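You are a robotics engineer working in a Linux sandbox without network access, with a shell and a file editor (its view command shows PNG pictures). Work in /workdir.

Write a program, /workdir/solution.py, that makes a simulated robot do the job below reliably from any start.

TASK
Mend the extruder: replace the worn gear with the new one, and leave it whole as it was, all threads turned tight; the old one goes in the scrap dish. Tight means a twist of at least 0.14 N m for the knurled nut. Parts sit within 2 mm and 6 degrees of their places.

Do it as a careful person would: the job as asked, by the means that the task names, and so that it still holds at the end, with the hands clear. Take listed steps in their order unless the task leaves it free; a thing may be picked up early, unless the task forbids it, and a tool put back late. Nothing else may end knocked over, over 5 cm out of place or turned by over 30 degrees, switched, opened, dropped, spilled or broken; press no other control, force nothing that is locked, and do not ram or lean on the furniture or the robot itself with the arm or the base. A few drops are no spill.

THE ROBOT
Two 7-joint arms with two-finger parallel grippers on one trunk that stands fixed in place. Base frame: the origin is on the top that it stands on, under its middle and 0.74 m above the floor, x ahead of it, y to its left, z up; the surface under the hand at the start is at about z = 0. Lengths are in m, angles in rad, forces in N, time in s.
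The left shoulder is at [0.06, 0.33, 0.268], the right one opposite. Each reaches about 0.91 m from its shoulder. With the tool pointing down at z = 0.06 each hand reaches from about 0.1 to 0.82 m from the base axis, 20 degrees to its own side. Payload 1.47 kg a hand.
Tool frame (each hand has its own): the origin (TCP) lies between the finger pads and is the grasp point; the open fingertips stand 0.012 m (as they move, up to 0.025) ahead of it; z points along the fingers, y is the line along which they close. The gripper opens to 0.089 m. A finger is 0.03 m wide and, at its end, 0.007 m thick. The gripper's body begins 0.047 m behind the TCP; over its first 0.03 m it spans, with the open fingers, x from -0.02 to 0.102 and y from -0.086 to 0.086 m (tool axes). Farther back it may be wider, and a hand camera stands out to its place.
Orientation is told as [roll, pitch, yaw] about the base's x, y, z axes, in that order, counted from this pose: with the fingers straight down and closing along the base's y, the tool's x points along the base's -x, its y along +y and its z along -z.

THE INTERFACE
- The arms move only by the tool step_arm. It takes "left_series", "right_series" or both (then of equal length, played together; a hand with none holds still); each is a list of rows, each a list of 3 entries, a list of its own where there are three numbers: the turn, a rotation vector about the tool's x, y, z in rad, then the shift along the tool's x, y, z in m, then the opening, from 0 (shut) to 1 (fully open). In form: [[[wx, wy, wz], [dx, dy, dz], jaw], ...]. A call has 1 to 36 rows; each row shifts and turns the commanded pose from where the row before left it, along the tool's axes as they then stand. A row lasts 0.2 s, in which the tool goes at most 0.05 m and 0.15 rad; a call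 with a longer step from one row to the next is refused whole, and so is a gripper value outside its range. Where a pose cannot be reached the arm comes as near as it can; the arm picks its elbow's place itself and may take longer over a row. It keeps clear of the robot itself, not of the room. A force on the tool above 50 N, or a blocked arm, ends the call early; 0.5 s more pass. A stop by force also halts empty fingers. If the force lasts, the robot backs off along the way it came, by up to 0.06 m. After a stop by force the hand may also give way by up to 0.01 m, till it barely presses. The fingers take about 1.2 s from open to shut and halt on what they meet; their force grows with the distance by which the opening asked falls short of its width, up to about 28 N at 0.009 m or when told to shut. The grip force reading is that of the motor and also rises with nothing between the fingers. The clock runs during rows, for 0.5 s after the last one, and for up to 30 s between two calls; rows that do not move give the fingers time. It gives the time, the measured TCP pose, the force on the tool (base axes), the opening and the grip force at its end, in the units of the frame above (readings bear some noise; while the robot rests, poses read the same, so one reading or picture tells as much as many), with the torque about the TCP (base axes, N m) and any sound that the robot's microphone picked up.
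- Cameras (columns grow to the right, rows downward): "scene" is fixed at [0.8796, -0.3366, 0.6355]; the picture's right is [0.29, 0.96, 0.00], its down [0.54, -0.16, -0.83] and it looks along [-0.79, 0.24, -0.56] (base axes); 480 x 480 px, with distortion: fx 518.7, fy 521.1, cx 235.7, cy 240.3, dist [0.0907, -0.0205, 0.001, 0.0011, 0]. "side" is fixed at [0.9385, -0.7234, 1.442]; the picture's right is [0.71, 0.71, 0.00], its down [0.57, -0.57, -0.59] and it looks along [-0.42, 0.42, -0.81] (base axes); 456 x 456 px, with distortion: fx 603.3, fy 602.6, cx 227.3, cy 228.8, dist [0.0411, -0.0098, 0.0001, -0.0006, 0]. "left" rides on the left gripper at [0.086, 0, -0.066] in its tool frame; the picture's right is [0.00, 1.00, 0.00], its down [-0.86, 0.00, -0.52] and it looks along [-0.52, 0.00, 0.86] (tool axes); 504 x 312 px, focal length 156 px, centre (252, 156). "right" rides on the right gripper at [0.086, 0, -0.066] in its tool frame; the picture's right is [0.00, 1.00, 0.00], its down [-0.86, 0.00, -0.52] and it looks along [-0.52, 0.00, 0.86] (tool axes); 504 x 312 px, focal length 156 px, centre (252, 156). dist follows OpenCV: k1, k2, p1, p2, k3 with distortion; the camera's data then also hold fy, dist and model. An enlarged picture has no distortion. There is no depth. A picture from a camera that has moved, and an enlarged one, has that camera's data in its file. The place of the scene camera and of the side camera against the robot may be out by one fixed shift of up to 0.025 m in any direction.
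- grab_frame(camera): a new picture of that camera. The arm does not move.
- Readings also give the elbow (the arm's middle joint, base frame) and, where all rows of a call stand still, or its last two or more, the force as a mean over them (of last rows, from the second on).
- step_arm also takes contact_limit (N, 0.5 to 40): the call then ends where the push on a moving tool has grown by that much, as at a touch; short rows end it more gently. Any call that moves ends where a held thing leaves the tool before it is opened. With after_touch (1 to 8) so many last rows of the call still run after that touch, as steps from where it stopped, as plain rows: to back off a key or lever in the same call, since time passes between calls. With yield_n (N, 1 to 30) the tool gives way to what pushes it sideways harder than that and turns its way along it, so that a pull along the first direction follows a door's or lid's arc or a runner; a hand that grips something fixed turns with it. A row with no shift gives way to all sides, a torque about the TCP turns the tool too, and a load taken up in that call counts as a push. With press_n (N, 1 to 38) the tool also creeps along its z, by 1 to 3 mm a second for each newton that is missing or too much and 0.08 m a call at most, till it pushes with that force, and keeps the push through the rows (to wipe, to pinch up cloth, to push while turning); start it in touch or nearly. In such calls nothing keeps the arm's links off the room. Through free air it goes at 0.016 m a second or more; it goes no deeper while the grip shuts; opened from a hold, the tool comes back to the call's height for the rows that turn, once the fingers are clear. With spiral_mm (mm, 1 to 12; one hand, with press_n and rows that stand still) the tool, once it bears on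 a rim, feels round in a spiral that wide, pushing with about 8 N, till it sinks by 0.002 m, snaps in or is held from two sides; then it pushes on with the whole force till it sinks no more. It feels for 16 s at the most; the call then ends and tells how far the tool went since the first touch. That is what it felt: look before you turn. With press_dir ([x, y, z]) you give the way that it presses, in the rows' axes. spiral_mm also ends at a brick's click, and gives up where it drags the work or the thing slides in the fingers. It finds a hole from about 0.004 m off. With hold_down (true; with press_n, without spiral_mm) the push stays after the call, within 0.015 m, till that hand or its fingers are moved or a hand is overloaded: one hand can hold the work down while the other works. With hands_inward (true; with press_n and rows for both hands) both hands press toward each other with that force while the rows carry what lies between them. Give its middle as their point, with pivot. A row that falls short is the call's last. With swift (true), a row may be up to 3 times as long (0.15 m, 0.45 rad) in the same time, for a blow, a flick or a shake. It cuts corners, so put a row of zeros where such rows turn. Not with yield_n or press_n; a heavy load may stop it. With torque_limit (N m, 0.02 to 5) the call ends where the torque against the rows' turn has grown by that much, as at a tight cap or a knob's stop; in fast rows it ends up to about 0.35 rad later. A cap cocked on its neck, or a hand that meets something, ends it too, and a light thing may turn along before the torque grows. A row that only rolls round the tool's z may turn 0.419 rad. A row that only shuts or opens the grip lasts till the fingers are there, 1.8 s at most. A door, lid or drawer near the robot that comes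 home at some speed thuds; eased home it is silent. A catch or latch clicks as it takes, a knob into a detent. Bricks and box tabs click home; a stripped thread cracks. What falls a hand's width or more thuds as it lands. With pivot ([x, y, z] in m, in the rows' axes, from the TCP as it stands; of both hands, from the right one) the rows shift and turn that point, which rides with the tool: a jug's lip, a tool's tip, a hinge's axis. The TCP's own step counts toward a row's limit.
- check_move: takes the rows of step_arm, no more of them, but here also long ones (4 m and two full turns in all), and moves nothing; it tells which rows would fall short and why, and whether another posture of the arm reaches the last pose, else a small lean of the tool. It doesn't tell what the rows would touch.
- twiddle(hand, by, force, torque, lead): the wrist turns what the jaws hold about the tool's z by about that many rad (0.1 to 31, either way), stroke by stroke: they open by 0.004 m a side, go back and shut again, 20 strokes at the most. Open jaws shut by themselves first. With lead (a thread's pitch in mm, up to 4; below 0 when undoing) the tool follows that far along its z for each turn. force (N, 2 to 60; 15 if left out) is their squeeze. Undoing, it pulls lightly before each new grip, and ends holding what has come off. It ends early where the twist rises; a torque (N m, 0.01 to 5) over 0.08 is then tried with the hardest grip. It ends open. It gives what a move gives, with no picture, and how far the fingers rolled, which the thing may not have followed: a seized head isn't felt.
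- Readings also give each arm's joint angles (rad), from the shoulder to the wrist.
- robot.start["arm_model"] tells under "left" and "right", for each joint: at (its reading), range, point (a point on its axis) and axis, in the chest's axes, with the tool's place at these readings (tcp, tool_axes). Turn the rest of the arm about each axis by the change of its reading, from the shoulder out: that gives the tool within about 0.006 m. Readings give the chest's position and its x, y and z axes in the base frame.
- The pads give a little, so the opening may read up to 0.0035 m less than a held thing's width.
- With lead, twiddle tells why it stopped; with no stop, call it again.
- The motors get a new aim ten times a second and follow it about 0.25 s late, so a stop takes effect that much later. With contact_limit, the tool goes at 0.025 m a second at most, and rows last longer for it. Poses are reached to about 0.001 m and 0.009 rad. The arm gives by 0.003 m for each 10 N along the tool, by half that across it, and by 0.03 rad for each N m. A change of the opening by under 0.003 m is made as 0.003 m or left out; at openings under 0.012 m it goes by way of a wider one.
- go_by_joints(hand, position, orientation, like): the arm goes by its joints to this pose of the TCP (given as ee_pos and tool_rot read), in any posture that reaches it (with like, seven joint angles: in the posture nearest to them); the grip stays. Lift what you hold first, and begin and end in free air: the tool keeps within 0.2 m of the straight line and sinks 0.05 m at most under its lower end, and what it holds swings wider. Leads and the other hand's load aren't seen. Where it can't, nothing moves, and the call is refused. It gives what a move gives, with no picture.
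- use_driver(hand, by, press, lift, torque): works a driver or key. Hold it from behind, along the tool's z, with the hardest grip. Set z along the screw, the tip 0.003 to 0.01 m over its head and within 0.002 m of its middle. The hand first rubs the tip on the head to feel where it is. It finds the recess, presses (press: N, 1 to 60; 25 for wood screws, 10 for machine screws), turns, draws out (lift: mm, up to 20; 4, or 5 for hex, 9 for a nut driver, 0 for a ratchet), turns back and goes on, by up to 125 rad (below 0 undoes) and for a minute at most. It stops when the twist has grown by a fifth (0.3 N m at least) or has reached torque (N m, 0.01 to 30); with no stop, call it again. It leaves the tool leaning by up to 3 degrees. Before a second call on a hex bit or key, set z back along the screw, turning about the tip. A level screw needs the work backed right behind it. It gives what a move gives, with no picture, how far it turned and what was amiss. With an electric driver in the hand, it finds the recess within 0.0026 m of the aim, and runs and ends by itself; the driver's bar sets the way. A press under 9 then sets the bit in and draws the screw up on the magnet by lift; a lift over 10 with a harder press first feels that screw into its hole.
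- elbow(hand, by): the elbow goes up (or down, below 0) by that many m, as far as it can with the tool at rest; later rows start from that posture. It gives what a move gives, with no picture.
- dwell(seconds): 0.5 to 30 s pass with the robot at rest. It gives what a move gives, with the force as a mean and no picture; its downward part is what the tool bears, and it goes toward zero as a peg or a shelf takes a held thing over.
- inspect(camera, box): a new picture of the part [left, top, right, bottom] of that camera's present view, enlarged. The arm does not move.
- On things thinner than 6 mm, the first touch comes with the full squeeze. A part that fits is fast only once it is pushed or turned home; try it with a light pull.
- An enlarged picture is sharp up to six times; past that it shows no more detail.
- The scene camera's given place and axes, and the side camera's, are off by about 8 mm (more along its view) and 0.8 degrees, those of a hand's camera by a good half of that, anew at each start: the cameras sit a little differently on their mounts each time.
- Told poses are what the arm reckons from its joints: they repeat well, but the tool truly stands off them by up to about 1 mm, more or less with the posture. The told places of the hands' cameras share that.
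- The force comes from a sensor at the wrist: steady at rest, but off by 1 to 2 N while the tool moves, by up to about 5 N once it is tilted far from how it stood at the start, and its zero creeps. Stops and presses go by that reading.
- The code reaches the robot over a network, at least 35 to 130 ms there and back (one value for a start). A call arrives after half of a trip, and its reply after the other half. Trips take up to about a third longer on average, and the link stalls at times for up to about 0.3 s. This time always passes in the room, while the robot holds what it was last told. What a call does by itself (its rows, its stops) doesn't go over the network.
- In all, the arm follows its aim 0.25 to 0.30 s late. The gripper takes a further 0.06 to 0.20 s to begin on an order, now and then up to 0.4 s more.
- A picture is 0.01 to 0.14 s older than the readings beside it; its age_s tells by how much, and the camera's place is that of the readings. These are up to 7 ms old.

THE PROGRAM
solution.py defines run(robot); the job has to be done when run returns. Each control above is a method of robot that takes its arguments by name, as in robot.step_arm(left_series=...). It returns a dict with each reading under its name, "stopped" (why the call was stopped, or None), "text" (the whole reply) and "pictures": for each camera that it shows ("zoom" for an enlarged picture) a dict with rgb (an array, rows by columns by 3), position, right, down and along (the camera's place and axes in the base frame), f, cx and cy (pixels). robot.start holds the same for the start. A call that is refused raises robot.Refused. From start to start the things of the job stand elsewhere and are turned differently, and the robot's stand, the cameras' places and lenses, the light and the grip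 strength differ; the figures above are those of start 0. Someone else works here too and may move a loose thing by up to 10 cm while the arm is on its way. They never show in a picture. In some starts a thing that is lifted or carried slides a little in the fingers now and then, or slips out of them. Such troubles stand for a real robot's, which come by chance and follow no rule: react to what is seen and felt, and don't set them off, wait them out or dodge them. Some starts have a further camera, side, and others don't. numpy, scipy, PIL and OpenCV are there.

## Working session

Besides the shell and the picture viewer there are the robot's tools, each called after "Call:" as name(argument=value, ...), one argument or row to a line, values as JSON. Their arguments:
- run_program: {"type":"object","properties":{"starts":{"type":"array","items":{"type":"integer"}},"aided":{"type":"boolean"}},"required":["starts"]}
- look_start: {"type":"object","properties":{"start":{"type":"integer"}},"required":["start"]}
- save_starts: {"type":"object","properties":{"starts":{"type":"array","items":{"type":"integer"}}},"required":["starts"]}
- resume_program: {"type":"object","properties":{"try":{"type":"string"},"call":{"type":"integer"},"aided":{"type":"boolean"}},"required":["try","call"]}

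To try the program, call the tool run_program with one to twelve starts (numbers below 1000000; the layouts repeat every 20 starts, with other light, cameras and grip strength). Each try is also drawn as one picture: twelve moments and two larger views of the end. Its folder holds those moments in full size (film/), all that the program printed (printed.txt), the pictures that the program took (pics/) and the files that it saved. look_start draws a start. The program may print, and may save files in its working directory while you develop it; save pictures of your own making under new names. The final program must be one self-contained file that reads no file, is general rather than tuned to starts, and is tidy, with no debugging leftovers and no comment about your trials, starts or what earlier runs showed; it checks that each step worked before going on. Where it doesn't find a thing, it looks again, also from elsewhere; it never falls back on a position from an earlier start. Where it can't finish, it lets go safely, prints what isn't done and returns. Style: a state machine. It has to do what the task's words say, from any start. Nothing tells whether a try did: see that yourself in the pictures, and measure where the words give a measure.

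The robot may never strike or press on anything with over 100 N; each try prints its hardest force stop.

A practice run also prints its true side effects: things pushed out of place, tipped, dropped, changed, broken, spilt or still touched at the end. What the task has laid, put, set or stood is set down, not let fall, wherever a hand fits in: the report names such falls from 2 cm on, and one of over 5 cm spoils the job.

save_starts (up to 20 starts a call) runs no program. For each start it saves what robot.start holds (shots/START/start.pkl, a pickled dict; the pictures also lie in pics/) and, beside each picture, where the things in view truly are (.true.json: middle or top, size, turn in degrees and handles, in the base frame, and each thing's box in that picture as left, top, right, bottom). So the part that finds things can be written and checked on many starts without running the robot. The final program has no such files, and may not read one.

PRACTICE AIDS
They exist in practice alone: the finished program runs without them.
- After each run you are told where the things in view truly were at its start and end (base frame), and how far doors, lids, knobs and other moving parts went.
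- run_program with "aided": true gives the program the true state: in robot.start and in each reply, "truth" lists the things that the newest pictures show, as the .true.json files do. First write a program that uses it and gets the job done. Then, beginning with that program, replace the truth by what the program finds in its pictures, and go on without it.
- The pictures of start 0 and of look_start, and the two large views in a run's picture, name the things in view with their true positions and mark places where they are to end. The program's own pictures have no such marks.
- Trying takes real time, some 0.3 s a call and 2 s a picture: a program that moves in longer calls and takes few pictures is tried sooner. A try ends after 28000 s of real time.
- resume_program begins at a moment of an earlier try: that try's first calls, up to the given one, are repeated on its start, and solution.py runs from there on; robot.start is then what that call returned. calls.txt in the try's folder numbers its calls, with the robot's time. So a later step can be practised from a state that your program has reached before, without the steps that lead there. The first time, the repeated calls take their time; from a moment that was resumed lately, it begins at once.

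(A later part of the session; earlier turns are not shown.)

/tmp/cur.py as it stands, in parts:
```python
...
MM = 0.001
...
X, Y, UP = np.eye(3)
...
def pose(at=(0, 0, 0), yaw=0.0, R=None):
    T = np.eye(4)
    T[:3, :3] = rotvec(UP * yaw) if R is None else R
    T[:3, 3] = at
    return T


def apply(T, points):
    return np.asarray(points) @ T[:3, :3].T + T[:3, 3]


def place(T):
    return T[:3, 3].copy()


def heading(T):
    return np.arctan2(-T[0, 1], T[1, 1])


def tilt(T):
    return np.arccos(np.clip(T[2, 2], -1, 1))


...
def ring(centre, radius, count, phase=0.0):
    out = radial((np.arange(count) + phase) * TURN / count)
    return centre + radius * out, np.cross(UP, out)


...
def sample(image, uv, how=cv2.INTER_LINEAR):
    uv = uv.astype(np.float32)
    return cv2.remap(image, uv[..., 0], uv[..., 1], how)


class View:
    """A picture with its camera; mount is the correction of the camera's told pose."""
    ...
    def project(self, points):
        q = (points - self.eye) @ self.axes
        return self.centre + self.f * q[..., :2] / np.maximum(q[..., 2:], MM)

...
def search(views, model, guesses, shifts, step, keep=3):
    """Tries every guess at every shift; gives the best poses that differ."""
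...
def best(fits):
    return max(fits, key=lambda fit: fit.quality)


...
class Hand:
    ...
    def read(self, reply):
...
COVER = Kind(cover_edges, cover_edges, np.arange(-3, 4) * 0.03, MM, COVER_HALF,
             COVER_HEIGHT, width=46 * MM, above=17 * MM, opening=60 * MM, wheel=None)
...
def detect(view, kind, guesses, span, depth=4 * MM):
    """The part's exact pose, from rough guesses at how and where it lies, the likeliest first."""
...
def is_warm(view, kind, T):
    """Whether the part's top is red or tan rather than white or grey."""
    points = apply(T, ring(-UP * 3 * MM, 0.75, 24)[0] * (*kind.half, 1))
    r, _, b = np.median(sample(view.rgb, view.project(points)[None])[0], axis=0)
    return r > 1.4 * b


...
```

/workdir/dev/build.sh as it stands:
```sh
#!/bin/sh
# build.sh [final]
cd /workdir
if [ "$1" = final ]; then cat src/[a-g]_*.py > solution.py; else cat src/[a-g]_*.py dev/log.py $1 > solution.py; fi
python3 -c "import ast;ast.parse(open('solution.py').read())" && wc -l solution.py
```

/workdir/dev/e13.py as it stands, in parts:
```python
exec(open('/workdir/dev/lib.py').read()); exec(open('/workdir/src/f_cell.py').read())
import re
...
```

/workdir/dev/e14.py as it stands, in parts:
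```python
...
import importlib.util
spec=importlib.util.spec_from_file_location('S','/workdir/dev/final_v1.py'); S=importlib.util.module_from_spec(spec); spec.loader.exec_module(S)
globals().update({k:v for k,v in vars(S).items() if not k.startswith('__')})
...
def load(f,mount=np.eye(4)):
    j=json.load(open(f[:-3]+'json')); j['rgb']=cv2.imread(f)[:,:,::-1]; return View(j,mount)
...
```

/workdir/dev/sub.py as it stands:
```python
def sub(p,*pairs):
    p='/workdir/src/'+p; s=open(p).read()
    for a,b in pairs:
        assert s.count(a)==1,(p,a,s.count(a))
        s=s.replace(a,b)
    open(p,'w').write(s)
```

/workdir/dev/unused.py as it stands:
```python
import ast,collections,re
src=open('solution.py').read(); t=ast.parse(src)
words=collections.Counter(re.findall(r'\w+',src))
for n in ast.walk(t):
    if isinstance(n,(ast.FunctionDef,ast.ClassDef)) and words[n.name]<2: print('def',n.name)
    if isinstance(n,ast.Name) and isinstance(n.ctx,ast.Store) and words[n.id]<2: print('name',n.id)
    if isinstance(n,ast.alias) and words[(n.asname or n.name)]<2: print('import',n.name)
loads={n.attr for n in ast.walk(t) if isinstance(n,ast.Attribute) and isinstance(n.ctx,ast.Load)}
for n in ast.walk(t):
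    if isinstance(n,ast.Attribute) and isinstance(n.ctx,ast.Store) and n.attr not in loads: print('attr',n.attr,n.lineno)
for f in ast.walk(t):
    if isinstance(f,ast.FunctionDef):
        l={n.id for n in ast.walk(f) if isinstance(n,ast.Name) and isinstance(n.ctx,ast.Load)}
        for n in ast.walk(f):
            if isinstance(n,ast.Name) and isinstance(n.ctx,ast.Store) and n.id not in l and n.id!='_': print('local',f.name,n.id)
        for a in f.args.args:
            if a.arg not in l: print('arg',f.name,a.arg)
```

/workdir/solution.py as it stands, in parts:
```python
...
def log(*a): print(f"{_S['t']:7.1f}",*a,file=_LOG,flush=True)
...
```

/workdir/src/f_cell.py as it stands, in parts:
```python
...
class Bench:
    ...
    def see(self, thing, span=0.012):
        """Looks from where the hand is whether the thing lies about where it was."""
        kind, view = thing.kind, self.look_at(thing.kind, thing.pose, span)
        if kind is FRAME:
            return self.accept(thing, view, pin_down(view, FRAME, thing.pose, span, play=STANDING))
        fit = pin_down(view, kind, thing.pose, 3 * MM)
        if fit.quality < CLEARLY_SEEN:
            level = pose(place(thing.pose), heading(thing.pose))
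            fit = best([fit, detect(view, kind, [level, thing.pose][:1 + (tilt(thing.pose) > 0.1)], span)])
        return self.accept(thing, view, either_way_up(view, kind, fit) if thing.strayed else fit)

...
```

```bash
cd /workdir; awk '$1>280' runs/053_start78/log.txt | sed 's/  */ /g; s/ min elbow.*//; s/stopped in row/r/; s/q3 [-0-9.]* //; s/Tz [-0-9.]* //' | cut -c1-135 | awk '/STATE park_cover/{p=1} /STATE scrap/{exit} p' | head -90
```

```text
 312.9 STATE park_cover 0
 314.0 . r [389.9 -34.9 144.7] y-2.53 wr-0.09 ex0.10 F [0.5 0.2 0.1] w 0.034 
 316.0 . r [ 347.4 -213.8 145. ] y-1.67 wr0.63 ex0.05 F [0.2 0.3 0.3] w 0.034 
 316.0 accept cover v43 True q0.93 [ 347.93 -213.22 82.65] yaw 85.0 tilt [-0. -0.]
 317.4 . r [ 347.7 -213.7 144.7] y-1.68 wr0.63 ex0.05 F [0.3 0.3 0. ] w 0.06 
 318.2 . r [ 349.3 -212.8 145.8] y-1.66 wr0.65 ex0.05 F [0.2 0.2 0.2] w 0.06 
 319.6 . r [ 346.5 -213.5 123.9] y-1.66 wr0.65 ex0.06 F [0.1 0.5 0.3] w 0.06 
 321.2 . r [ 348.5 -213.2 100.3] y-1.66 wr0.66 ex0.07 F [0.4 0.3 0.3] w 0.06 
 321.2 accept cover v44 True q0.94 [ 348.02 -213.19 82.99] yaw 85.0 tilt [-0.1 -0. ]
 322.1 . r [ 348.6 -213.5 99.2] y-1.66 wr0.67 ex0.07 F [0.3 0.3 0.1] w 0.06 
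 324.1 . r [ 348.7 -213.5 99.2] y-1.66 wr0.67 ex0.07 F [0.2 0.4 0.3] w 0.0461 
 326.1 . r [ 349. -213.5 120. ] y-1.66 wr0.67 ex0.06 F [ 0.1 0.3 -0.6] w 0.0461 
 326.1 grip cover v45 True q0.89 [ 0.17 0.12 -16.84] yaw 180.0 tilt [-0.1 -0.9] | at [ 348.39 -213.84 103.6 ]
 326.1 spot cover [ 0.37 -0.42 -0.0008]
 327.0 . r [ 348.3 -213.4 145.1] y-1.66 wr0.65 ex0.05 F [ 0. 0.2 -0.6] w 0.0461 
 330.5 . r [ 370. -420.4 144.1] y2.79 wr-0.47 ex-0.03 F [ 0.3 0.6 -0.7] w 0.0461 
 334.1 . r [ 370.6 -419.9 66.3] y2.79 wr-0.41 ex0.04 F [0.5 0.4 0. ] w 0.018 r 9 (right hand): the held thing left the tool 
 334.1 TROUBLE park_cover Trouble('the hand met something on its way down')
 334.1 STATE recover 0
 335.7 . r [ 370.4 -419.9 66.1] y2.79 wr-0.41 ex0.04 F [0.3 0.3 0. ] w 0.0604 
 336.7 . r [ 370.4 -419.9 66. ] y2.79 wr-0.41 ex0.04 F [0.4 0.3 0.1] w 0.0683 
 340.5 . r [ 370.7 -419.3 144.7] y2.79 wr-0.46 ex-0.03 F [0.1 0.3 0. ] w 0.0683 
 340.5 STATE park_cover 0
 341.4 . r [ 371. -419.9 144.7] y2.79 wr-0.47 ex-0.03 F [0.3 0.2 0. ] w 0.0683 
 341.4 detect COVER v46 q0.47 [ 380.62 -412.64 41.51] yaw -22.2 tilt [ 1.5 -2.6]
 341.4 accept cover v46 False q0.47 [ 380.62 -412.64 41.51] yaw -22.2 tilt [ 1.5 -2.6]
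 341.4 HUNT cover [ 0.3706 -0.4197 0.0495]
 342.9 . r [ 427.1 -435.8 199.7] y2.86 wr-0.32 ex0.01 F [0.2 0.3 0.2] w 0.0683 
 342.9 detect COVER v48 q0.99 [ 371.95 -412.56 5.77] yaw 158.2 tilt [ 0.2 -0.4]
 342.9 accept cover v48 True q0.99 [ 371.95 -412.56 5.77] yaw 158.2 tilt [ 0.2 -0.4]
 346.3 . r [ 371.5 -412.5 144.2] y2.77 wr-0.52 ex-0.02 F [0.2 0.3 0.2] w 0.0683 
 346.3 accept cover v49 True q0.98 [ 372.57 -412.86 6.67] yaw -21.6 tilt [-0.2 -0.1]
 347.6 . r [ 371.5 -412.6 144.3] y2.77 wr-0.52 ex-0.02 F [0.4 0.2 0.1] w 0.0604 
 348.4 . r [ 372.7 -412.5 145.4] y2.77 wr-0.52 ex-0.02 F [0.2 0.2 0.2] w 0.0604 
 352.9 . r [ 372.5 -412.2 47.9] y2.76 wr-0.40 ex0.07 F [0.3 0.2 0.1] w 0.0604 
 354.6 . r [ 373.1 -412.9 24.6] y2.76 wr-0.16 ex0.11 F [0.2 0.4 0.2] w 0.0604 
 354.6 accept cover v50 True q0.88 [ 372.21 -413.55 6.99] yaw -21.7 tilt [-0.1 -0.1]
 355.5 . r [ 372.8 -413.5 23.2] y2.77 wr-0.14 ex0.11 F [0.3 0.1 0.3] w 0.0604 
 357.5 . r [ 372.5 -413.6 23.7] y2.77 wr-0.15 ex0.11 F [0. 0.4 0.3] w 0.0461 
 359.3 . r [ 372.6 -413.6 42. ] y2.77 wr-0.36 ex0.08 F [0.1 0. 0.3] w 0.0032 r 7 (right hand): the held thing left the tool 
 360.1 . r [ 372.5 -413.3 44. ] y2.77 wr-0.37 ex0.07 F [0. 0.2 0.1] w 0.0 
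 360.1 TROUBLE park_cover Trouble('the cover has slipped out')
 360.1 STATE recover 0
 362.0 . r [ 372.6 -413.3 44. ] y2.77 wr-0.37 ex0.07 F [0.1 0.1 0.2] w 0.0597 
 363.2 . r [ 372.6 -413.3 44. ] y2.77 wr-0.37 ex0.07 F [0.1 0.1 0.1] w 0.0677 
 368.0 . r [ 372. -413.6 145.1] y2.77 wr-0.51 ex-0.02 F [-0.2 0.3 0.2] w 0.0677 
 368.0 STATE park_cover 0
 368.8 . r [ 372. -413.6 144.8] y2.77 wr-0.51 ex-0.02 F [-0.1 0.3 0.2] w 0.0677 
 368.8 detect COVER v51 q0.66 [ 376.56 -416.52 18.95] yaw -21.8 tilt [-4.9 1.5]
 368.8 accept cover v51 True q0.66 [ 376.56 -416.52 18.95] yaw -21.8 tilt [-4.9 1.5]
 370.4 . r [ 373. -413.9 144.9] y2.76 wr-0.52 ex-0.02 F [-0.2 0.3 0.2] w 0.0597 
 371.2 . r [ 372.6 -414.1 144.5] y2.76 wr-0.56 ex-0.04 F [-0.3 0.4 -0.2] w 0.0597 
 375.2 . r [ 373.2 -416. 60.6] y2.76 wr-0.52 ex0.04 F [0.2 0.4 0.3] w 0.0597 
 376.8 . r [ 375.3 -416.2 35.8] y2.76 wr-0.41 ex0.08 F [0. 0.4 0.5] w 0.0597 
 376.8 detect COVER v52 q0.55 [ 378.95 -414.26 17.18] yaw -20.5 tilt [-5.4 3.3]
 376.8 accept cover v52 False q0.55 [ 378.95 -414.26 17.18] yaw -20.5 tilt [-5.4 3.3]
 376.8 TROUBLE park_cover Trouble('the cover does not stand between the fingers')
 376.8 STATE recover 0
 378.2 . r [ 375.5 -416.4 35.9] y2.76 wr-0.41 ex0.08 F [0. 0.4 0.4] w 0.0677 
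 383.2 . r [ 374. -416.9 144.1] y2.76 wr-0.55 ex-0.04 F [0. 0.2 0.1] w 0.0677 
 383.2 STATE park_cover 0
 384.0 . r [ 376.7 -416.4 144.8] y2.76 wr-0.51 ex-0.02 F [0. 0.5 0. ] w 0.0677 
 384.0 accept cover v53 True q0.98 [ 372.3 -413.62 6.96] yaw -21.5 tilt [-0.3 -0.1]
 385.9 . r [ 376.8 -416.5 144.8] y2.76 wr-0.51 ex-0.02 F [0.1 0.4 0. ] w 0.0 
 388.0 . r [ 380.9 -408.8 144.9] y-2.62 wr0.26 ex-0.02 F [-0.2 0.1 0.2] w 0.0 
 392.3 . r [ 380.7 -408.6 51.8] y-2.62 wr0.29 ex0.06 F [0. 0.1 0.1] w 0.0 
 395.3 . r [ 381.3 -408.5 32.5] y-2.62 wr0.33 ex0.08 F [0.1 0.6 0.4] w 0.0 r 12 (right hand): FORCE 
 398.7 . r [ 421.4 -408.8 32.3] y-2.62 wr0.28 ex0.11 F [-2. 0.3 4.8] w 0.0 
 400.7 . r [ 421.1 -408.4 61.1] y-2.62 wr0.35 ex0.09 F [ 0.2 0.2 -0.1] w 0.0 
 400.7 TROUBLE park_cover Trouble('the cover lay hemmed in')
 400.7 STATE recover 0
 401.9 . r [ 421.1 -408.4 61. ] y-2.62 wr0.35 ex0.09 F [ 0.1 0.5 -0.1] w 0.008 
 405.9 . r [ 421.1 -408.4 144.3] y-2.62 wr0.31 ex0.03 F [0.1 0.3 0. ] w 0.008 
 405.9 STATE park_cover 0
 408.0 . r [ 412. -413.7 145. ] y2.77 wr-0.47 ex0.02 F [0.4 0.4 0.2] w 0.008 
 408.0 accept cover v54 True q0.99 [ 407.51 -414.3 6.75] yaw -21.3 tilt [-0.4 -0.4]
 409.7 . r [ 412. -413.7 144.8] y2.77 wr-0.47 ex0.02 F [0.3 0.5 0.1] w 0.0604 
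 410.5 . r [ 407.8 -414.9 146.1] y2.77 wr-0.47 ex0.02 F [0.4 0.4 0.1] w 0.0604 
 415.0 . r [ 408.1 -413.8 48.5] y2.77 wr-0.14 ex0.11 F [0. 0.4 0.3] w 0.0604 
 416.6 . r [ 407.2 -413.9 23.4] y2.77 wr0.15 ex0.14 F [0.1 0.5 0.1] w 0.0604 
 416.6 accept cover v55 True q0.93 [ 407.61 -414.93 7.07] yaw -21.4 tilt [-0.2 -0. ]
 417.5 . r [ 408. -415. 23.3] y2.77 wr0.14 ex0.15 F [0. 0.2 0.3] w 0.0604 
 419.5 . r [ 408.1 -415. 24.1] y2.77 wr0.14 ex0.15 F [0.1 0.8 0.2] w 0.0461 
 421.5 . r [ 408.5 -415.2 43.5] y2.77 wr-0.03 ex0.12 F [ 0. 0.2 -0.5] w 0.0461 
 421.5 grip cover v56 True q0.91 [ 0.73 0.23 -17.32] yaw -180.0 tilt [0.1 0.4] | at [ 407.58 -415.55 26.67]
 421.5 spot cover [ 0.385 -0.35 -0.0008]
 423.8 . r [ 409.4 -415. 144.9] y2.77 wr-0.50 ex0.02 F [ 0. 0.1 -0.6] w 0.0461 
 424.8 . r [ 384.6 -349.4 144.7] y2.77 wr-0.70 ex0.00 F [ 0.2 0.2 -0.4] w 0.0461 
 429.7 . r [ 386.7 -350. 59.6] y2.77 wr-0.60 ex0.07 F [ 0.2 0.4 -0.5] w 0.0461 
 429.7 grip cover v57 True q0.96 [ 0.75 0.21 -17.32] yaw 180.0 tilt [0.1 0.3] | at [ 385.6 -350.17 42.51]
```

```bash
cd /workdir; cat > /tmp/s.py <<'E'
import sys; sys.path.insert(0,'/workdir/dev')
from sub import sub
sub('f_cell.py',("""            level = pose(place(thing.pose), heading(thing.pose))
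            fit = best([fit, detect(view, kind, [level, thing.pose][:1 + (tilt(thing.pose) > 0.1)], span)])
""","""            guesses = [pose(place(thing.pose), heading(thing.pose)), thing.pose][:1 + (tilt(thing.pose) > 0.1)]
            fit = best([fit, detect(view, kind, guesses, span, 0.02 if thing.strayed else 4 * MM)])
"""))
E
python3 /tmp/s.py; dev/build.sh final; cp solution.py /tmp/cur.py; cat > /tmp/t.py <<'E'
exec(open('/tmp/cur.py').read())
import pickle,time
np.set_printoptions(precision=1,suppress=True)
def dv(run,n):
    d=pickle.load(open(f'/workdir/runs/{run}/v/{n:04d}.pkl','rb')); d['rgb']=cv2.imread(f'/workdir/runs/{run}/v/{n:04d}.png')[:,:,::-1]; return View(d,d['mount'])
for run,n,g,y in (('053_start78',51,(372.5,-413.3,27),-21.7),('053_start80',91,(250.3,-10.4,27),-138),('053_start78',46,(370.6,-419.7,49.5),-22)):
    v=dv(run,n); t=time.time()
    f=detect(v,COVER,[pose(np.array(g)*MM,np.radians(y))],.012,.02); print(f.quality,place(f.pose)*1000,time.time()-t,is_warm(v,COVER,f.pose))
# colour test on all logged accepts
import glob,re
from collections import defaultdict
R=defaultdict(list)
for lf in sorted(glob.glob('/workdir/runs/053_start*/log.txt')):
    run=lf.split('/')[-2]
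    for l in open(lf):
        m=re.search(r'accept (cover) v(\d+) True q([\d.]+) \[\s*([-\d.]+)\s+([-\d.]+)\s+([-\d.]+)\s*\] yaw ([-\d.]+)',l)
        if m:
            g=list(map(float,m.groups()[1:])); v=dv(run,int(g[0])); T=pose(np.array(g[2:5])*MM,np.radians(g[5]))
            pts=apply(T, ring(-UP * 3 * MM, 0.75, 24)[0] * (*COVER.half, 1)); r,_,b=np.median(sample(v.rgb,v.project(pts)[None])[0],axis=0)
            R[run].append((round(r/max(b,1),1),int(g[0]),g[4]))
for k,v in R.items(): print(k,sorted(v)[:12 if '88' in k else 3])
E
python3 /tmp/t.py
```

```text
1639 solution.py
0.9899497487437185 [ 372.1 -413.5    6.9] 0.20174694061279297 True
1.0 [250.5 -10.6   7.1] 0.18990588188171387 True
0.45226130653266333 [ 380.4 -412.7   40.8] 0.7012894153594971 True
053_start78 [(np.float32(5.2), 136, 82.97), (np.float32(5.7), 138, 82.85), (np.float32(7.5), 48, 5.77)]
053_start79 [(np.float32(9.9), 123, 83.22), (np.float32(10.1), 78, 7.06), (np.float32(10.4), 45, 83.44)]
053_start80 [(np.float32(6.9), 51, 6.14), (np.float32(7.1), 91, 21.07), (np.float32(7.2), 89, 7.44)]
053_start81 [(np.float32(7.0), 84, 7.96), (np.float32(7.6), 55, 7.41), (np.float32(8.3), 56, 7.39)]
053_start82 [(np.float32(9.9), 119, 83.01), (np.float32(10.7), 73, 6.96), (np.float32(12.5), 50, 7.03)]
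053_start83 [(np.float32(7.1), 71, 7.11), (np.float32(8.2), 115, 83.23), (np.float32(8.2), 117, 83.06)]
053_start84 [(np.float32(7.0), 80, 6.98), (np.float32(7.4), 73, 7.02), (np.float32(8.5), 134, 83.72)]
053_start85 [(np.float32(5.8), 47, 82.68), (np.float32(6.2), 46, 82.84), (np.float32(6.4), 80, 82.76)]
053_start86 [(np.float32(9.5), 31, 84.09), (np.float32(10.5), 46, 83.57), (np.float32(11.3), 47, 83.16)]
053_start87 [(np.float32(8.8), 73, 6.42), (np.float32(11.1), 127, 82.95), (np.float32(11.2), 125, 82.91)]
053_start88 [(np.float32(1.0), 51, 53.31), (np.float32(1.0), 56, 53.52), (np.float32(1.0), 64, 54.25), (np.float32(1.0), 70, 53.81), (np.float32(1.0), 76, 55.04), (np.float32(1.0), 82, 51.59), (np.float32(1.2), 58, 53.41), (np.float32(1.2), 59, 54.53), (np.float32(7.0), 128, 6.06), (np.float32(7.1), 93, 5.56), (np.float32(7.7), 92, 5.24), (np.float32(11.1), 140, 83.67)]
053_start90 [(np.float32(8.1), 81, 7.42), (np.float32(10.0), 56, 83.55), (np.float32(10.1), 55, 83.54)]
```

```bash
cd /workdir; rm -rf dev/src_057; cp -r src dev/src_057; python3 dev/unused.py | grep -v '^def'; awk 'length>120' src/*.py; dev/build.sh
```

```text
1711 solution.py
```

Call:
run_program(
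  starts=[106,89,91,92,93,94,95,96,97,98,99,100],
)

```text
start 106: the program ran to its end; ended at 2162 s after 897 calls; force stops 0; side effects: cover nut on the floor; picture: runs/058_start106/film.png
truly, at the start (base frame, m): extruder middle [0.267, -0.045, 0.045], turned -179.0 degrees; new gear middle [0.353, 0.145, 0.01], turned 147.0 degrees; extruder cover middle [0.263, -0.045, 0.08], turned -179.0 degrees; knurled nut middle [0.3, -0.045, 0.09], turned -179.0 degrees; knurled nut middle [0.226, -0.046, 0.09], turned -179.0 degrees; worn gear middle [0.257, -0.046, 0.067], turned -179.0 degrees; scrap dish top [0.168, 0.084, 0.009], turned 33.0 degrees; parts board middle [0.246, 0.15, 0.009], turned 93.0 degrees; scrap dish middle [0.168, 0.083, 0.016], turned -147.0 degrees
truly, at the end (base frame, m): extruder middle [0.265, -0.045, 0.045], turned -178.0 degrees; new gear middle [0.353, 0.145, 0.01], turned 147.0 degrees; extruder cover middle [0.261, -0.045, 0.08], turned -178.0 degrees; knurled nut middle [0.298, -0.044, 0.09], turned -178.0 degrees; knurled nut middle [0.64, -0.125, -0.729], turned -173.0 degrees; worn gear middle [0.256, -0.045, 0.067], turned -178.0 degrees; scrap dish top [0.168, 0.084, 0.009], turned 33.0 degrees; orange t-shirt middle [0.235, 0.566, 0.026], its own corners (two of the hem, then the upper outer ends) [[0.324, 0.519, 0.002], [0.207, 0.637, 0.002], [0.188, 0.615, 0.016], [0.258, 0.492, 0.001]], the middle of its top edge [0.127, 0.63, 0.008], 20% lying open
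park_nut: the nut met something before it was down
park_nut: stopped in row 3 (right hand): the held thing left the tool; the commanded pose is now the measured one
the nut is nowhere to be seen
Not done: laying the nuts aside, taking the cover off, putting the worn gear in the scrap dish, fitting the new gear, putting the cover back, putting the nuts back, tightening the nuts, the last check

start 89: the program ran to its end; ended at 723 s after 548 calls; force stops 0; side effects: none; picture: runs/058_start89/film.png
truly, at the start (base frame, m): extruder middle [0.345, -0.126, 0.045], turned 106.0 degrees; new gear middle [0.474, 0.128, 0.015], turned -137.0 degrees; extruder cover middle [0.344, -0.122, 0.08], turned 106.0 degrees; knurled nut middle [0.354, -0.158, 0.09], turned 106.0 degrees; knurled nut middle [0.333, -0.087, 0.09], turned 106.0 degrees; worn gear middle [0.342, -0.116, 0.067], turned 106.0 degrees; scrap dish top [0.302, 0.133, 0.01], turned 97.0 degrees; scrap dish middle [0.302, 0.133, 0.017], turned -83.0 degrees; parts board middle [0.393, 0.165, 0.009], turned 83.0 degrees
truly, at the end (base frame, m): extruder middle [0.342, -0.127, 0.045], turned 107.0 degrees; new gear middle [0.339, -0.117, 0.067], turned -80.0 degrees; extruder cover middle [0.341, -0.123, 0.08], turned 107.0 degrees; knurled nut middle [0.352, -0.158, 0.09], turned 117.0 degrees; knurled nut middle [0.33, -0.087, 0.09], turned 133.0 degrees; worn gear middle [0.301, 0.133, 0.019], turned 57.0 degrees; scrap dish top [0.302, 0.133, 0.01], turned 97.0 degrees; scrap dish middle [0.302, 0.133, 0.017], turned -83.0 degrees; orange t-shirt middle [0.385, 0.566, 0.026], its own corners (two of the hem, then the upper outer ends) [[0.474, 0.519, 0.002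], [0.357, 0.637, 0.002], [0.338, 0.615, 0.016], [0.408, 0.492, 0.001]], the middle of its top edge [0.277, 0.63, 0.008], 20% lying open; parts board middle [0.393, 0.165, 0.009], turned 83.0 degrees
The extruder is mended.

start 91: the program ran to its end; ended at 707 s after 530 calls; force stops 0; side effects: none; picture: runs/058_start91/film.png
truly, at the start (base frame, m): extruder middle [0.34, -0.141, 0.045], turned 8.0 degrees; new gear middle [0.351, 0.049, 0.015], turned -104.0 degrees; extruder cover middle [0.344, -0.14, 0.08], turned 8.0 degrees; knurled nut middle [0.307, -0.145, 0.09], turned 8.0 degrees; knurled nut middle [0.381, -0.135, 0.09], turned 8.0 degrees; worn gear middle [0.35, -0.139, 0.067], turned 8.0 degrees; scrap dish top [0.244, 0.023, 0.01], turned -96.0 degrees; parts board middle [0.309, 0.009, 0.009], turned 71.0 degrees; scrap dish middle [0.244, 0.023, 0.017], turned 84.0 degrees
truly, at the end (base frame, m): extruder middle [0.34, -0.139, 0.045], turned 7.0 degrees; new gear middle [0.35, -0.138, 0.067], turned -50.0 degrees; extruder cover middle [0.344, -0.138, 0.08], turned 7.0 degrees; knurled nut middle [0.307, -0.143, 0.09], turned 109.0 degrees; knurled nut middle [0.381, -0.134, 0.09], turned 41.0 degrees; worn gear middle [0.241, 0.023, 0.019], turned -40.0 degrees; scrap dish top [0.244, 0.023, 0.01], turned -96.0 degrees; scrap dish middle [0.244, 0.023, 0.017], turned 84.0 degrees; parts board middle [0.309, 0.009, 0.009], turned 71.0 degrees
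The extruder is mended.

start 92: the program ran to its end; ended at 700 s after 513 calls; force stops 0; side effects: none; picture: runs/058_start92/film.png
truly, at the start (base frame, m): extruder middle [0.363, -0.046, 0.045], turned 91.0 degrees; new gear middle [0.44, 0.177, 0.009], turned 28.0 degrees; extruder cover middle [0.363, -0.042, 0.08], turned 91.0 degrees; knurled nut middle [0.364, -0.079, 0.09], turned 91.0 degrees; knurled nut middle [0.362, -0.005, 0.09], turned 91.0 degrees; worn gear middle [0.363, -0.036, 0.067], turned 91.0 degrees; scrap dish top [0.338, 0.105, 0.01], turned 54.0 degrees; parts board middle [0.371, 0.113, 0.009], turned 73.0 degrees; scrap dish middle [0.338, 0.105, 0.017], turned -126.0 degrees
truly, at the end (base frame, m): extruder middle [0.363, -0.047, 0.045], turned 92.0 degrees; new gear middle [0.363, -0.037, 0.067], turned 62.0 degrees; extruder cover middle [0.362, -0.043, 0.08], turned 92.0 degrees; knurled nut middle [0.364, -0.08, 0.09], turned 124.0 degrees; knurled nut middle [0.361, -0.006, 0.09], turned 162.0 degrees; worn gear middle [0.339, 0.104, 0.019], turned 104.0 degrees; scrap dish top [0.338, 0.105, 0.01], turned 54.0 degrees; scrap dish middle [0.338, 0.105, 0.017], turned -126.0 degrees; parts board middle [0.371, 0.113, 0.009], turned 73.0 degrees; orange t-shirt middle [0.335, 0.566, 0.026], its own corners (two of the hem, then the upper outer ends) [[0.424, 0.519, 0.002], [0.307, 0.637, 0.002], [0.288, 0.615, 0.016], [0.358, 0.492, 0.001]], the middle of its top edge [0.227, 0.63, 0.008], 20% lying open
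The extruder is mended.

start 93: the program ran to its end; ended at 844 s after 561 calls; force stops 0; side effects: none; picture: runs/058_start93/film.png
truly, at the start (base frame, m): extruder middle [0.246, -0.132, 0.045], turned 128.0 degrees; new gear middle [0.375, 0.055, 0.015], turned -104.0 degrees; extruder cover middle [0.244, -0.129, 0.08], turned 128.0 degrees; knurled nut middle [0.267, -0.158, 0.09], turned 128.0 degrees; knurled nut middle [0.221, -0.1, 0.09], turned 128.0 degrees; worn gear middle [0.24, -0.124, 0.067], turned 128.0 degrees; scrap dish top [0.316, 0.043, 0.01], turned 174.0 degrees; scrap dish middle [0.315, 0.043, 0.017], turned -6.0 degrees; parts board middle [0.308, 0.11, 0.009], turned 63.0 degrees
truly, at the end (base frame, m): extruder middle [0.247, -0.132, 0.045], turned 135.0 degrees; new gear middle [0.24, -0.125, 0.067], turned -140.0 degrees; extruder cover middle [0.245, -0.129, 0.08], turned 136.0 degrees; knurled nut middle [0.271, -0.155, 0.09], turned 76.0 degrees; knurled nut middle [0.218, -0.104, 0.09], turned 13.0 degrees; worn gear middle [0.279, 0.025, 0.015], turned 112.0 degrees; scrap dish top [0.294, 0.039, 0.008], turned 162.0 degrees; scrap dish middle [0.293, 0.038, 0.015], turned -18.0 degrees; parts board middle [0.308, 0.11, 0.009], turned 63.0 degrees
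undo_nut: the nut has slipped out
fit_cover: a finger met something beside the cover
The extruder is mended.

start 94: the program ran to its end; ended at 761 s after 561 calls; force stops 0; side effects: none; picture: runs/058_start94/film.png
truly, at the start (base frame, m): extruder middle [0.293, -0.171, 0.045], turned 118.0 degrees; new gear middle [0.452, 0.048, 0.015], turned -28.0 degrees; extruder cover middle [0.291, -0.167, 0.08], turned 118.0 degrees; knurled nut middle [0.308, -0.2, 0.09], turned 118.0 degrees; knurled nut middle [0.274, -0.134, 0.09], turned 118.0 degrees; worn gear middle [0.288, -0.162, 0.067], turned 118.0 degrees; scrap dish top [0.369, 0.057, 0.01], turned -116.0 degrees; scrap dish middle [0.369, 0.057, 0.017], turned 64.0 degrees; parts board middle [0.41, 0.037, 0.009], turned 64.0 degrees
truly, at the end (base frame, m): extruder middle [0.293, -0.167, 0.045], turned 118.0 degrees; new gear middle [0.289, -0.159, 0.067], turned -54.0 degrees; extruder cover middle [0.292, -0.163, 0.08], turned 118.0 degrees; knurled nut middle [0.309, -0.196, 0.09], turned -132.0 degrees; knurled nut middle [0.274, -0.131, 0.09], turned 82.0 degrees; worn gear middle [0.368, 0.056, 0.019], turned 106.0 degrees; scrap dish top [0.369, 0.057, 0.01], turned -116.0 degrees; scrap dish middle [0.369, 0.057, 0.017], turned 64.0 degrees; parts board middle [0.41, 0.037, 0.009], turned 64.0 degrees
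calibrate: the pictures of the cover do not agree
park_cover: the cover has slipped out
The extruder is mended.

start 95: the program ran to its end; ended at 840 s after 592 calls; force stops 0; side effects: none; picture: runs/058_start95/film.png
truly, at the start (base frame, m): extruder middle [0.318, -0.024, 0.045], turned 126.0 degrees; new gear middle [0.442, 0.235, 0.015], turned 157.0 degrees; extruder cover middle [0.315, -0.021, 0.08], turned 126.0 degrees; knurled nut middle [0.337, -0.051, 0.09], turned 126.0 degrees; knurled nut middle [0.294, 0.009, 0.09], turned 126.0 degrees; worn gear middle [0.312, -0.016, 0.067], turned 126.0 degrees; scrap dish top [0.326, 0.187, 0.01], turned -87.0 degrees; scrap dish middle [0.326, 0.187, 0.017], turned 93.0 degrees; parts board middle [0.355, 0.213, 0.009], turned 75.0 degrees
truly, at the end (base frame, m): extruder middle [0.316, -0.026, 0.045], turned 126.0 degrees; new gear middle [0.311, -0.018, 0.067], turned -135.0 degrees; extruder cover middle [0.314, -0.023, 0.08], turned 126.0 degrees; knurled nut middle [0.336, -0.053, 0.09], turned 163.0 degrees; knurled nut middle [0.292, 0.007, 0.09], turned -110.0 degrees; worn gear middle [0.325, 0.187, 0.019], turned 54.0 degrees; scrap dish top [0.326, 0.187, 0.01], turned -87.0 degrees; scrap dish middle [0.326, 0.187, 0.017], turned 93.0 degrees; parts board middle [0.355, 0.213, 0.009], turned 75.0 degrees; orange t-shirt middle [0.335, 0.616, 0.026], its own corners (two of the hem, then the upper outer ends) [[0.424, 0.569, 0.002], [0.307, 0.687, 0.002], [0.288, 0.665, 0.016], [0.358, 0.542, 0.001]], the middle of its top edge [0.227, 0.68, 0.008], 20% lying open
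park_nut: on the way down: stopped in row 6 (right hand): the held thing left the tool; the commanded pose is now the measured one
park_cover: on the way down: stopped in row 8 (right hand): the held thing left the tool; the commanded pose is now the measured one
fit_cover: stopped in row 7 (right hand): the held thing left the tool; the commanded pose is now the measured one
fit_cover: the cover lay hemmed in
The extruder is mended.

start 96: the program ran to its end; ended at 746 s after 567 calls; force stops 0; side effects: none; picture: runs/058_start96/film.png
truly, at the start (base frame, m): extruder middle [0.236, -0.144, 0.045], turned 88.0 degrees; new gear middle [0.31, 0.064, 0.015], turned -132.0 degrees; extruder cover middle [0.236, -0.14, 0.08], turned 88.0 degrees; knurled nut middle [0.234, -0.177, 0.09], turned 88.0 degrees; knurled nut middle [0.237, -0.103, 0.09], turned 88.0 degrees; worn gear middle [0.236, -0.134, 0.067], turned 88.0 degrees; scrap dish top [0.306, -0.024, 0.01], turned 1.0 degrees; scrap dish middle [0.306, -0.024, 0.017], turned -179.0 degrees; parts board middle [0.244, 0.033, 0.009], turned 84.0 degrees
truly, at the end (base frame, m): extruder middle [0.233, -0.136, 0.045], turned 93.0 degrees; new gear middle [0.232, -0.127, 0.067], turned -159.0 degrees; extruder cover middle [0.233, -0.133, 0.08], turned 93.0 degrees; knurled nut middle [0.234, -0.169, 0.09], turned -15.0 degrees; knurled nut middle [0.231, -0.095, 0.09], turned 147.0 degrees; worn gear middle [0.305, -0.023, 0.019], turned 141.0 degrees; scrap dish top [0.306, -0.024, 0.01], turned 1.0 degrees; scrap dish middle [0.306, -0.024, 0.017], turned -179.0 degrees; parts board middle [0.244, 0.033, 0.009], turned 84.0 degrees
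fit_cover: the cover does not stand between the fingers
fit_cover: the hand cannot reach the place
The extruder is mended.

start 97: the program ran to its end; ended at 805 s after 578 calls; force stops 0; side effects: none; picture: runs/058_start97/film.png
truly, at the start (base frame, m): extruder middle [0.228, -0.143, 0.045], turned 48.0 degrees; new gear middle [0.443, 0.149, 0.015], turned 64.0 degrees; extruder cover middle [0.231, -0.14, 0.08], turned 48.0 degrees; knurled nut middle [0.206, -0.167, 0.09], turned 48.0 degrees; knurled nut middle [0.256, -0.112, 0.09], turned 48.0 degrees; scrap dish top [0.299, 0.131, 0.01], turned -122.0 degrees; parts board middle [0.361, 0.155, 0.009], turned 77.0 degrees; scrap dish middle [0.299, 0.131, 0.017], turned 58.0 degrees
truly, at the end (base frame, m): extruder middle [0.229, -0.141, 0.045], turned 51.0 degrees; new gear middle [0.236, -0.134, 0.067], turned -35.0 degrees; extruder cover middle [0.231, -0.138, 0.08], turned 51.0 degrees; knurled nut middle [0.208, -0.167, 0.09], turned 131.0 degrees; knurled nut middle [0.255, -0.11, 0.09], turned 73.0 degrees; worn gear middle [0.308, 0.124, 0.02], turned 114.0 degrees; scrap dish top [0.299, 0.131, 0.01], turned -122.0 degrees; scrap dish middle [0.299, 0.131, 0.017], turned 58.0 degrees; parts board middle [0.361, 0.155, 0.009], turned 77.0 degrees
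park_nut: stopped in row 10 (left hand): the held thing left the tool; the commanded pose is now the measured one
park_nut: stopped in row 5 (left hand): the held thing left the tool; the commanded pose is now the measured one
scrap_gear: stopped in row 21 (left hand): the held thing left the tool; the commanded pose is now the measured one
The extruder is mended.

start 98: the program ran to its end; ended at 1271 s after 676 calls; force stops 0; side effects: none; picture: runs/058_start98/film.png
truly, at the start (base frame, m): extruder middle [0.349, -0.217, 0.045], turned 86.0 degrees; new gear middle [0.324, -0.033, 0.015], turned -85.0 degrees; extruder cover middle [0.349, -0.213, 0.08], turned 86.0 degrees; knurled nut middle [0.346, -0.25, 0.09], turned 86.0 degrees; knurled nut middle [0.352, -0.176, 0.09], turned 86.0 degrees; worn gear middle [0.35, -0.207, 0.067], turned 86.0 degrees; scrap dish top [0.258, 0.046, 0.01], turned -38.0 degrees; scrap dish middle [0.258, 0.046, 0.017], turned 142.0 degrees; parts board middle [0.23, -0.007, 0.009], turned 97.0 degrees
truly, at the end (base frame, m): extruder middle [0.348, -0.215, 0.045], turned 86.0 degrees; new gear middle [0.349, -0.205, 0.067], turned -119.0 degrees; extruder cover middle [0.349, -0.211, 0.08], turned 86.0 degrees; knurled nut middle [0.314, -0.323, 0.011], turned 4.0 degrees; knurled nut middle [0.369, -0.09, 0.007], turned -12.0 degrees; worn gear middle [0.259, 0.046, 0.019], turned 86.0 degrees; scrap dish top [0.259, 0.046, 0.01], turned -38.0 degrees; parts board middle [0.23, -0.008, 0.009], turned 97.0 degrees; scrap dish middle [0.259, 0.046, 0.017], turned 142.0 degrees
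fit_cover: stopped in row 8 (left hand): the held thing left the tool; the commanded pose is now the measured one
start_nut: the nut did not lie well in the fingers
start_nut: stopped in row 1 (left hand): the held thing left the tool; the commanded pose is now the measured one
start_nut: the nut lay hemmed in
start_nut: the hand cannot reach the place
start_nut: the nut lay hemmed in
start_nut: the hand cannot reach the place
start_nut: the nut lay hemmed in
start_nut: the hand cannot reach the place
start_nut: the nut lay hemmed in
start_nut: the hand cannot reach the place
start_nut: the nut lay hemmed in
start_nut: the hand cannot reach the place
start_nut: the nut lay hemmed in
start_nut: the hand cannot reach the place
Not done: putting the nuts back, tightening the nuts, the last check

start 99: the program ran to its end; ended at 687 s after 517 calls; force stops 0; side effects: none; picture: runs/058_start99/film.png
truly, at the start (base frame, m): extruder middle [0.204, 0.028, 0.045], turned 29.0 degrees; new gear middle [0.353, 0.193, 0.015], turned -131.0 degrees; extruder cover middle [0.207, 0.03, 0.08], turned 29.0 degrees; knurled nut middle [0.175, 0.013, 0.09], turned 29.0 degrees; knurled nut middle [0.24, 0.048, 0.09], turned 29.0 degrees; worn gear middle [0.213, 0.033, 0.067], turned 29.0 degrees; scrap dish top [0.222, 0.21, 0.01], turned -94.0 degrees; parts board middle [0.278, 0.219, 0.009], turned 100.0 degrees; orange t-shirt middle [0.285, 0.616, 0.026], its own corners (two of the hem, then the upper outer ends) [[0.374, 0.569, 0.002], [0.257, 0.687, 0.002], [0.238, 0.665, 0.016], [0.308, 0.542, 0.001]], the middle of its top edge [0.177, 0.68, 0.008], 20% lying open; scrap dish middle [0.222, 0.21, 0.017], turned 86.0 degrees
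truly, at the end (base frame, m): extruder middle [0.204, 0.027, 0.045], turned 29.0 degrees; new gear middle [0.213, 0.031, 0.067], turned -159.0 degrees; extruder cover middle [0.208, 0.029, 0.08], turned 29.0 degrees; knurled nut middle [0.175, 0.011, 0.09], turned 35.0 degrees; knurled nut middle [0.24, 0.046, 0.09], turned 34.0 degrees; worn gear middle [0.222, 0.21, 0.019], turned -48.0 degrees; scrap dish top [0.222, 0.21, 0.01], turned -94.0 degrees; scrap dish middle [0.222, 0.21, 0.017], turned 86.0 degrees; parts board middle [0.278, 0.219, 0.009], turned 100.0 degrees; orange t-shirt middle [0.285, 0.616, 0.026], its own corners (two of the hem, then the upper outer ends) [[0.374, 0.569, 0.002], [0.257, 0.687, 0.002], [0.238, 0.665, 0.016], [0.308, 0.542, 0.001]], the middle of its top edge [0.177, 0.68, 0.008], 20% lying open
The extruder is mended.

start 100: the program ran to its end; ended at 765 s after 548 calls; force stops 0; side effects: none; picture: runs/058_start100/film.png
truly, at the start (base frame, m): extruder middle [0.271, -0.154, 0.045], turned 110.0 degrees; new gear middle [0.434, 0.092, 0.015], turned 76.0 degrees; extruder cover middle [0.269, -0.15, 0.08], turned 110.0 degrees; knurled nut middle [0.282, -0.185, 0.09], turned 110.0 degrees; knurled nut middle [0.256, -0.115, 0.09], turned 110.0 degrees; worn gear middle [0.267, -0.145, 0.067], turned 110.0 degrees; scrap dish top [0.332, 0.079, 0.01], turned 135.0 degrees; parts board middle [0.409, 0.098, 0.009], turned 87.0 degrees; scrap dish middle [0.332, 0.079, 0.017], turned -45.0 degrees
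truly, at the end (base frame, m): extruder middle [0.271, -0.153, 0.045], turned 108.0 degrees; new gear middle [0.268, -0.144, 0.067], turned 32.0 degrees; extruder cover middle [0.27, -0.15, 0.08], turned 108.0 degrees; knurled nut middle [0.282, -0.184, 0.09], turned 55.0 degrees; knurled nut middle [0.258, -0.114, 0.09], turned 101.0 degrees; worn gear middle [0.332, 0.079, 0.019], turned 169.0 degrees; scrap dish top [0.332, 0.079, 0.01], turned 135.0 degrees; scrap dish middle [0.332, 0.079, 0.017], turned -45.0 degrees; parts board middle [0.409, 0.098, 0.009], turned 87.0 degrees
fit_cover: stopped in row 7 (left hand): the held thing left the tool; the commanded pose is now the measured one
fit_cover: the cover lay hemmed in
The extruder is mended.
```

```bash
cd /workdir; cat > dev/sh <<'E'
#!/bin/sh
# sh run t0 t1 : compact log
awk -v a=$2 -v b=$3 '$1>=a && $1<=b' /workdir/runs/$1/log.txt | sed 's/  */ /g; s/ min elbow.*//; s/stopped in row/r/; s/q3 [-0-9.]* //; s/Tz [-0-9.]* //; s/ex[-0-9.]* //; s/(.* hand)://' | cut -c1-${4:-125}
E
chmod +x dev/sh; grep -n 'STATE\|TROUBLE' runs/058_start106/log.txt | cut -c1-110; dev/sh 058_start106 150 260 | head -90
```

```text
3:    0.0 STATE survey 0 min elbow x 0.023
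17:    4.0 STATE calibrate 0 min elbow x -0.028
44:   44.7 STATE undo_nut 0 min elbow x -0.028
112:  149.6 STATE park_nut 0 min elbow x -0.028
119:  163.6 TROUBLE park_nut Trouble('the nut met something before it was down')
120:  163.6 STATE recover 0 min elbow x -0.028
124:  171.0 STATE park_nut 0 min elbow x -0.028
138:  185.8 TROUBLE park_nut Trouble('stopped in row 3 (right hand): the held thing left the tool; the command
139:  185.8 STATE recover 0 min elbow x -0.028
142:  188.2 STATE park_nut 0 min elbow x -0.028
728: 2150.8 TROUBLE park_nut Lost('the nut is nowhere to be seen')
729: 2150.8 STATE let_go 0 min elbow x -0.0552
730: 2150.8 STATE withdraw 0 min elbow x -0.0552
 155.7 . r [350.5 45.2 144.2] y-2.28 wr0.14 F [-0.3 0. -0.8] w 0.0216 
 159.7 . r [349.7 45.6 61.7] y-2.29 wr0.30 F [ 0.2 -0.3 -0.6] w 0.0216 
 159.7 grip nut v28 True q0.89 [ -0.19 0.15 -14.25] yaw -69.1 tilt [-0.1 0.1] | at [349.74 45.1 47.49]
 162.6 . r [349.3 46.3 37.6] y-2.29 wr0.33 F [ 0.2 0.2 -0.5] w 0.0 r 11  FORCE 
 163.6 . r [349.5 46.5 37.5] y-2.29 wr0.33 F [ 0. -0.5 -0.4] w 0.0 r 2  FORCE 
 163.6 TROUBLE park_nut Trouble('the nut met something before it was down')
 163.6 STATE recover 0
 165.0 . r [349.5 46.4 37.4] y-2.29 wr0.33 F [-0.2 0.1 -0.6] w 0.0341 
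 166.0 . r [349.5 46.5 37.4] y-2.29 wr0.33 F [-0.1 0.1 -0.5] w 0.0421 
 171.0 . r [348.8 45.4 145.1] y-2.29 wr0.11 F [-0.1 -0.2 -0.8] w 0.0421 
 171.0 STATE park_nut 0
 171.8 . r [350. 46.8 145.2] y-2.27 wr0.14 F [-0.2 -0.3 -0.4] w 0.0421 
 171.8 detect NUT v29 q0.96 [352.58 43.16 11.79] yaw 169.6 tilt [ 0.3 -0.3]
 171.8 accept nut v29 True q0.96 [352.58 43.16 11.79] yaw 169.6 tilt [ 0.3 -0.3]
 173.4 . r [349.9 46.7 145. ] y-2.27 wr0.14 F [ 0.1 -0.3 -0.5] w 0.0341 
 174.2 . r [352.3 42.8 144.9] y-2.28 wr0.14 F [-0.1 0. -0.5] w 0.0341 
 178.5 . r [352.6 43.1 51.9] y-2.28 wr0.34 F [ 0.1 -0.3 -0.2] w 0.0341 
 180.3 . r [352.7 42.6 26.6] y-2.28 wr0.37 F [ 0.2 0.2 -0.4] w 0.0341 
 180.3 accept nut v30 True q1.00 [353.13 42.7 12.28] yaw 169.6 tilt [ 0. -0.3]
 181.3 . r [353.1 43.4 27.6] y-2.28 wr0.38 F [-0.2 -0.1 -0.4] w 0.0341 
 182.5 . r [353.4 43.3 27.6] y-2.28 wr0.38 F [-0.2 -0.1 -0.6] w 0.0213 
 184.5 . r [353.8 43.4 47.9] y-2.28 wr0.34 F [ 0.2 0.2 -0.6] w 0.0213 
 184.5 grip nut v31 True q0.88 [ 0.2 0.11 -15.58] yaw -59.9 tilt [ 0.2 -0.2] | at [353.44 42.69 32.35]
 185.8 . r [353.9 43.9 145.6] y-2.28 wr0.14 F [-0.1 -0.1 -0.3] w 0.0 r 3  the held thing left the tool 
 185.8 TROUBLE park_nut Trouble the held thing left the tool; the commanded pose is now the measured one')
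 185.8 STATE recover 0
 187.2 . r [354.2 43.9 145.6] y-2.28 wr0.14 F [ 0.1 -0.4 -0.5] w 0.0341 ['heard: thud, thud']
 188.2 . r [354.2 43.9 145.5] y-2.28 wr0.14 F [ 0. -0.3 -0.3] w 0.0421 
 188.2 STATE park_nut 0
 189.1 . r [354.2 43.9 145.5] y-2.28 wr0.14 F [ 0.1 -0.3 -0.3] w 0.0421 
 189.1 detect NUT v32 q0.34 [352.93 49.44 131.24] yaw 179.1 tilt [-5.7 -7. ]
 189.1 accept nut v32 False q0.34 [352.93 49.44 131.24] yaw 179.1 tilt [-5.7 -7. ]
 189.1 HUNT nut [0.3539 0.0437 0.125 ]
 191.7 . r [353.4 43.9 200.1] y-2.24 wr0.07 F [ 0.3 -0.5 -0.9] w 0.0421 
 191.7 detect NUT v34 q0.35 [287.22 -24.59 9.38] yaw 103.1 tilt [14.7 55.3]
 194.8 . r [234.1 43.9 199.6] y-2.00 wr-0.18 F [-0.2 -0.1 -0.7] w 0.0421 
 194.8 detect NUT v36 q0.41 [280.72 0.81 69.37] yaw 1.3 tilt [ -0.2 -27.7]
 194.8 accept nut v36 False q0.41 [280.72 0.81 69.37] yaw 1.3 tilt [ -0.2 -27.7]
 194.8 detect NUT v37 q0.28 [175.47 119.51 20.32] yaw 12.2 tilt [-18.7 -30.8]
 194.8 accept nut v37 False q0.28 [175.47 119.51 20.32] yaw 12.2 tilt [-18.7 -30.8]
 194.8 detect NUT v38 q0.38 [282.09 16.39 92.55] yaw 66.9 tilt [16.1 55. ]
 203.0 . r [280.3 3.7 144.6] y2.13 wr-2.10 F [ 0. -0.3 -0.5] w 0.0421 
 206.7 . r [281.5 4.7 144.6] y-2.15 wr-0.16 F [-0.1 -0.2 -0.5] w 0.0421 
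 210.4 . r [281.3 2.7 144.5] y-0.16 wr1.61 F [-0.4 -0.1 -0.4] w 0.0421 
 210.4 accept nut v40 False q0.22 [274.93 -7.43 60.11] yaw 2.9 tilt [ -4.7 -16. ]
 224.8 . r [353.3 -76. 201.7] y-2.43 wr-0.26 F [-0.2 0. -0.8] w 0.0421 
 224.8 detect NUT v43 q0.99 [298.18 -43.68 96.62] yaw 1.7 tilt [-0.1 -0.1]
 224.8 accept nut v43 False q0.99 [298.18 -43.68 96.62] yaw 1.7 tilt [-0.1 -0.1]
 224.8 detect NUT v44 q0.36 [285.21 -65.8 17. ] yaw 2.4 tilt [-21.5 25.9]
 224.8 accept nut v44 False q0.36 [285.21 -65.8 17. ] yaw 2.4 tilt [-21.5 25.9]
 224.8 detect NUT v45 q0.35 [321.56 -34.03 92.18] yaw 1.0 tilt [-10. -11.3]
 224.8 accept nut v45 False q0.35 [321.56 -34.03 92.18] yaw 1.0 tilt [-10. -11.3]
 224.8 detect NUT v46 q0.34 [315.29 -35.88 81.11] yaw 10.2 tilt [-2.3 1.9]
 224.8 accept nut v46 False q0.34 [315.29 -35.88 81.11] yaw 10.2 tilt [-2.3 1.9]
 224.8 detect NUT v47 q0.99 [297.63 -43.78 95.81] yaw 1.7 tilt [0.3 0.1]
 224.8 accept nut v47 False q0.99 [297.63 -43.78 95.81] yaw 1.7 tilt [0.3 0.1]
 233.6 . r [355.5 164.7 200.2] y-2.11 wr0.23 F [ 0.1 -0.3 -0.5] w 0.0421 
 233.6 detect NUT v49 q0.29 [355.14 140.39 4.75] yaw 3.6 tilt [-22.6 35.5]
 233.6 accept nut v49 False q0.29 [355.14 140.39 4.75] yaw 3.6 tilt [-22.6 35.5]
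 237.5 . r [473.9 44.5 200.7] y-2.41 wr0.25 F [ 0. -0.1 -0.7] w 0.0421 
 241.7 . r [373.6 143.6 144.5] y-0.15 wr2.15 F [ 0. 0. -0.3] w 0.0421 
 245.4 . r [373.8 144.8 144.6] y-2.16 wr0.27 F [ 0.3 0.2 -0.8] w 0.0421 
 249.1 . r [373.6 144.1 145. ] y2.12 wr-1.55 F [ 0. 0. -0.8] w 0.0421 
 249.1 accept nut v52 False q0.19 [357.84 144.58 16.78] yaw 11.9 tilt [-10. 7.2]
```

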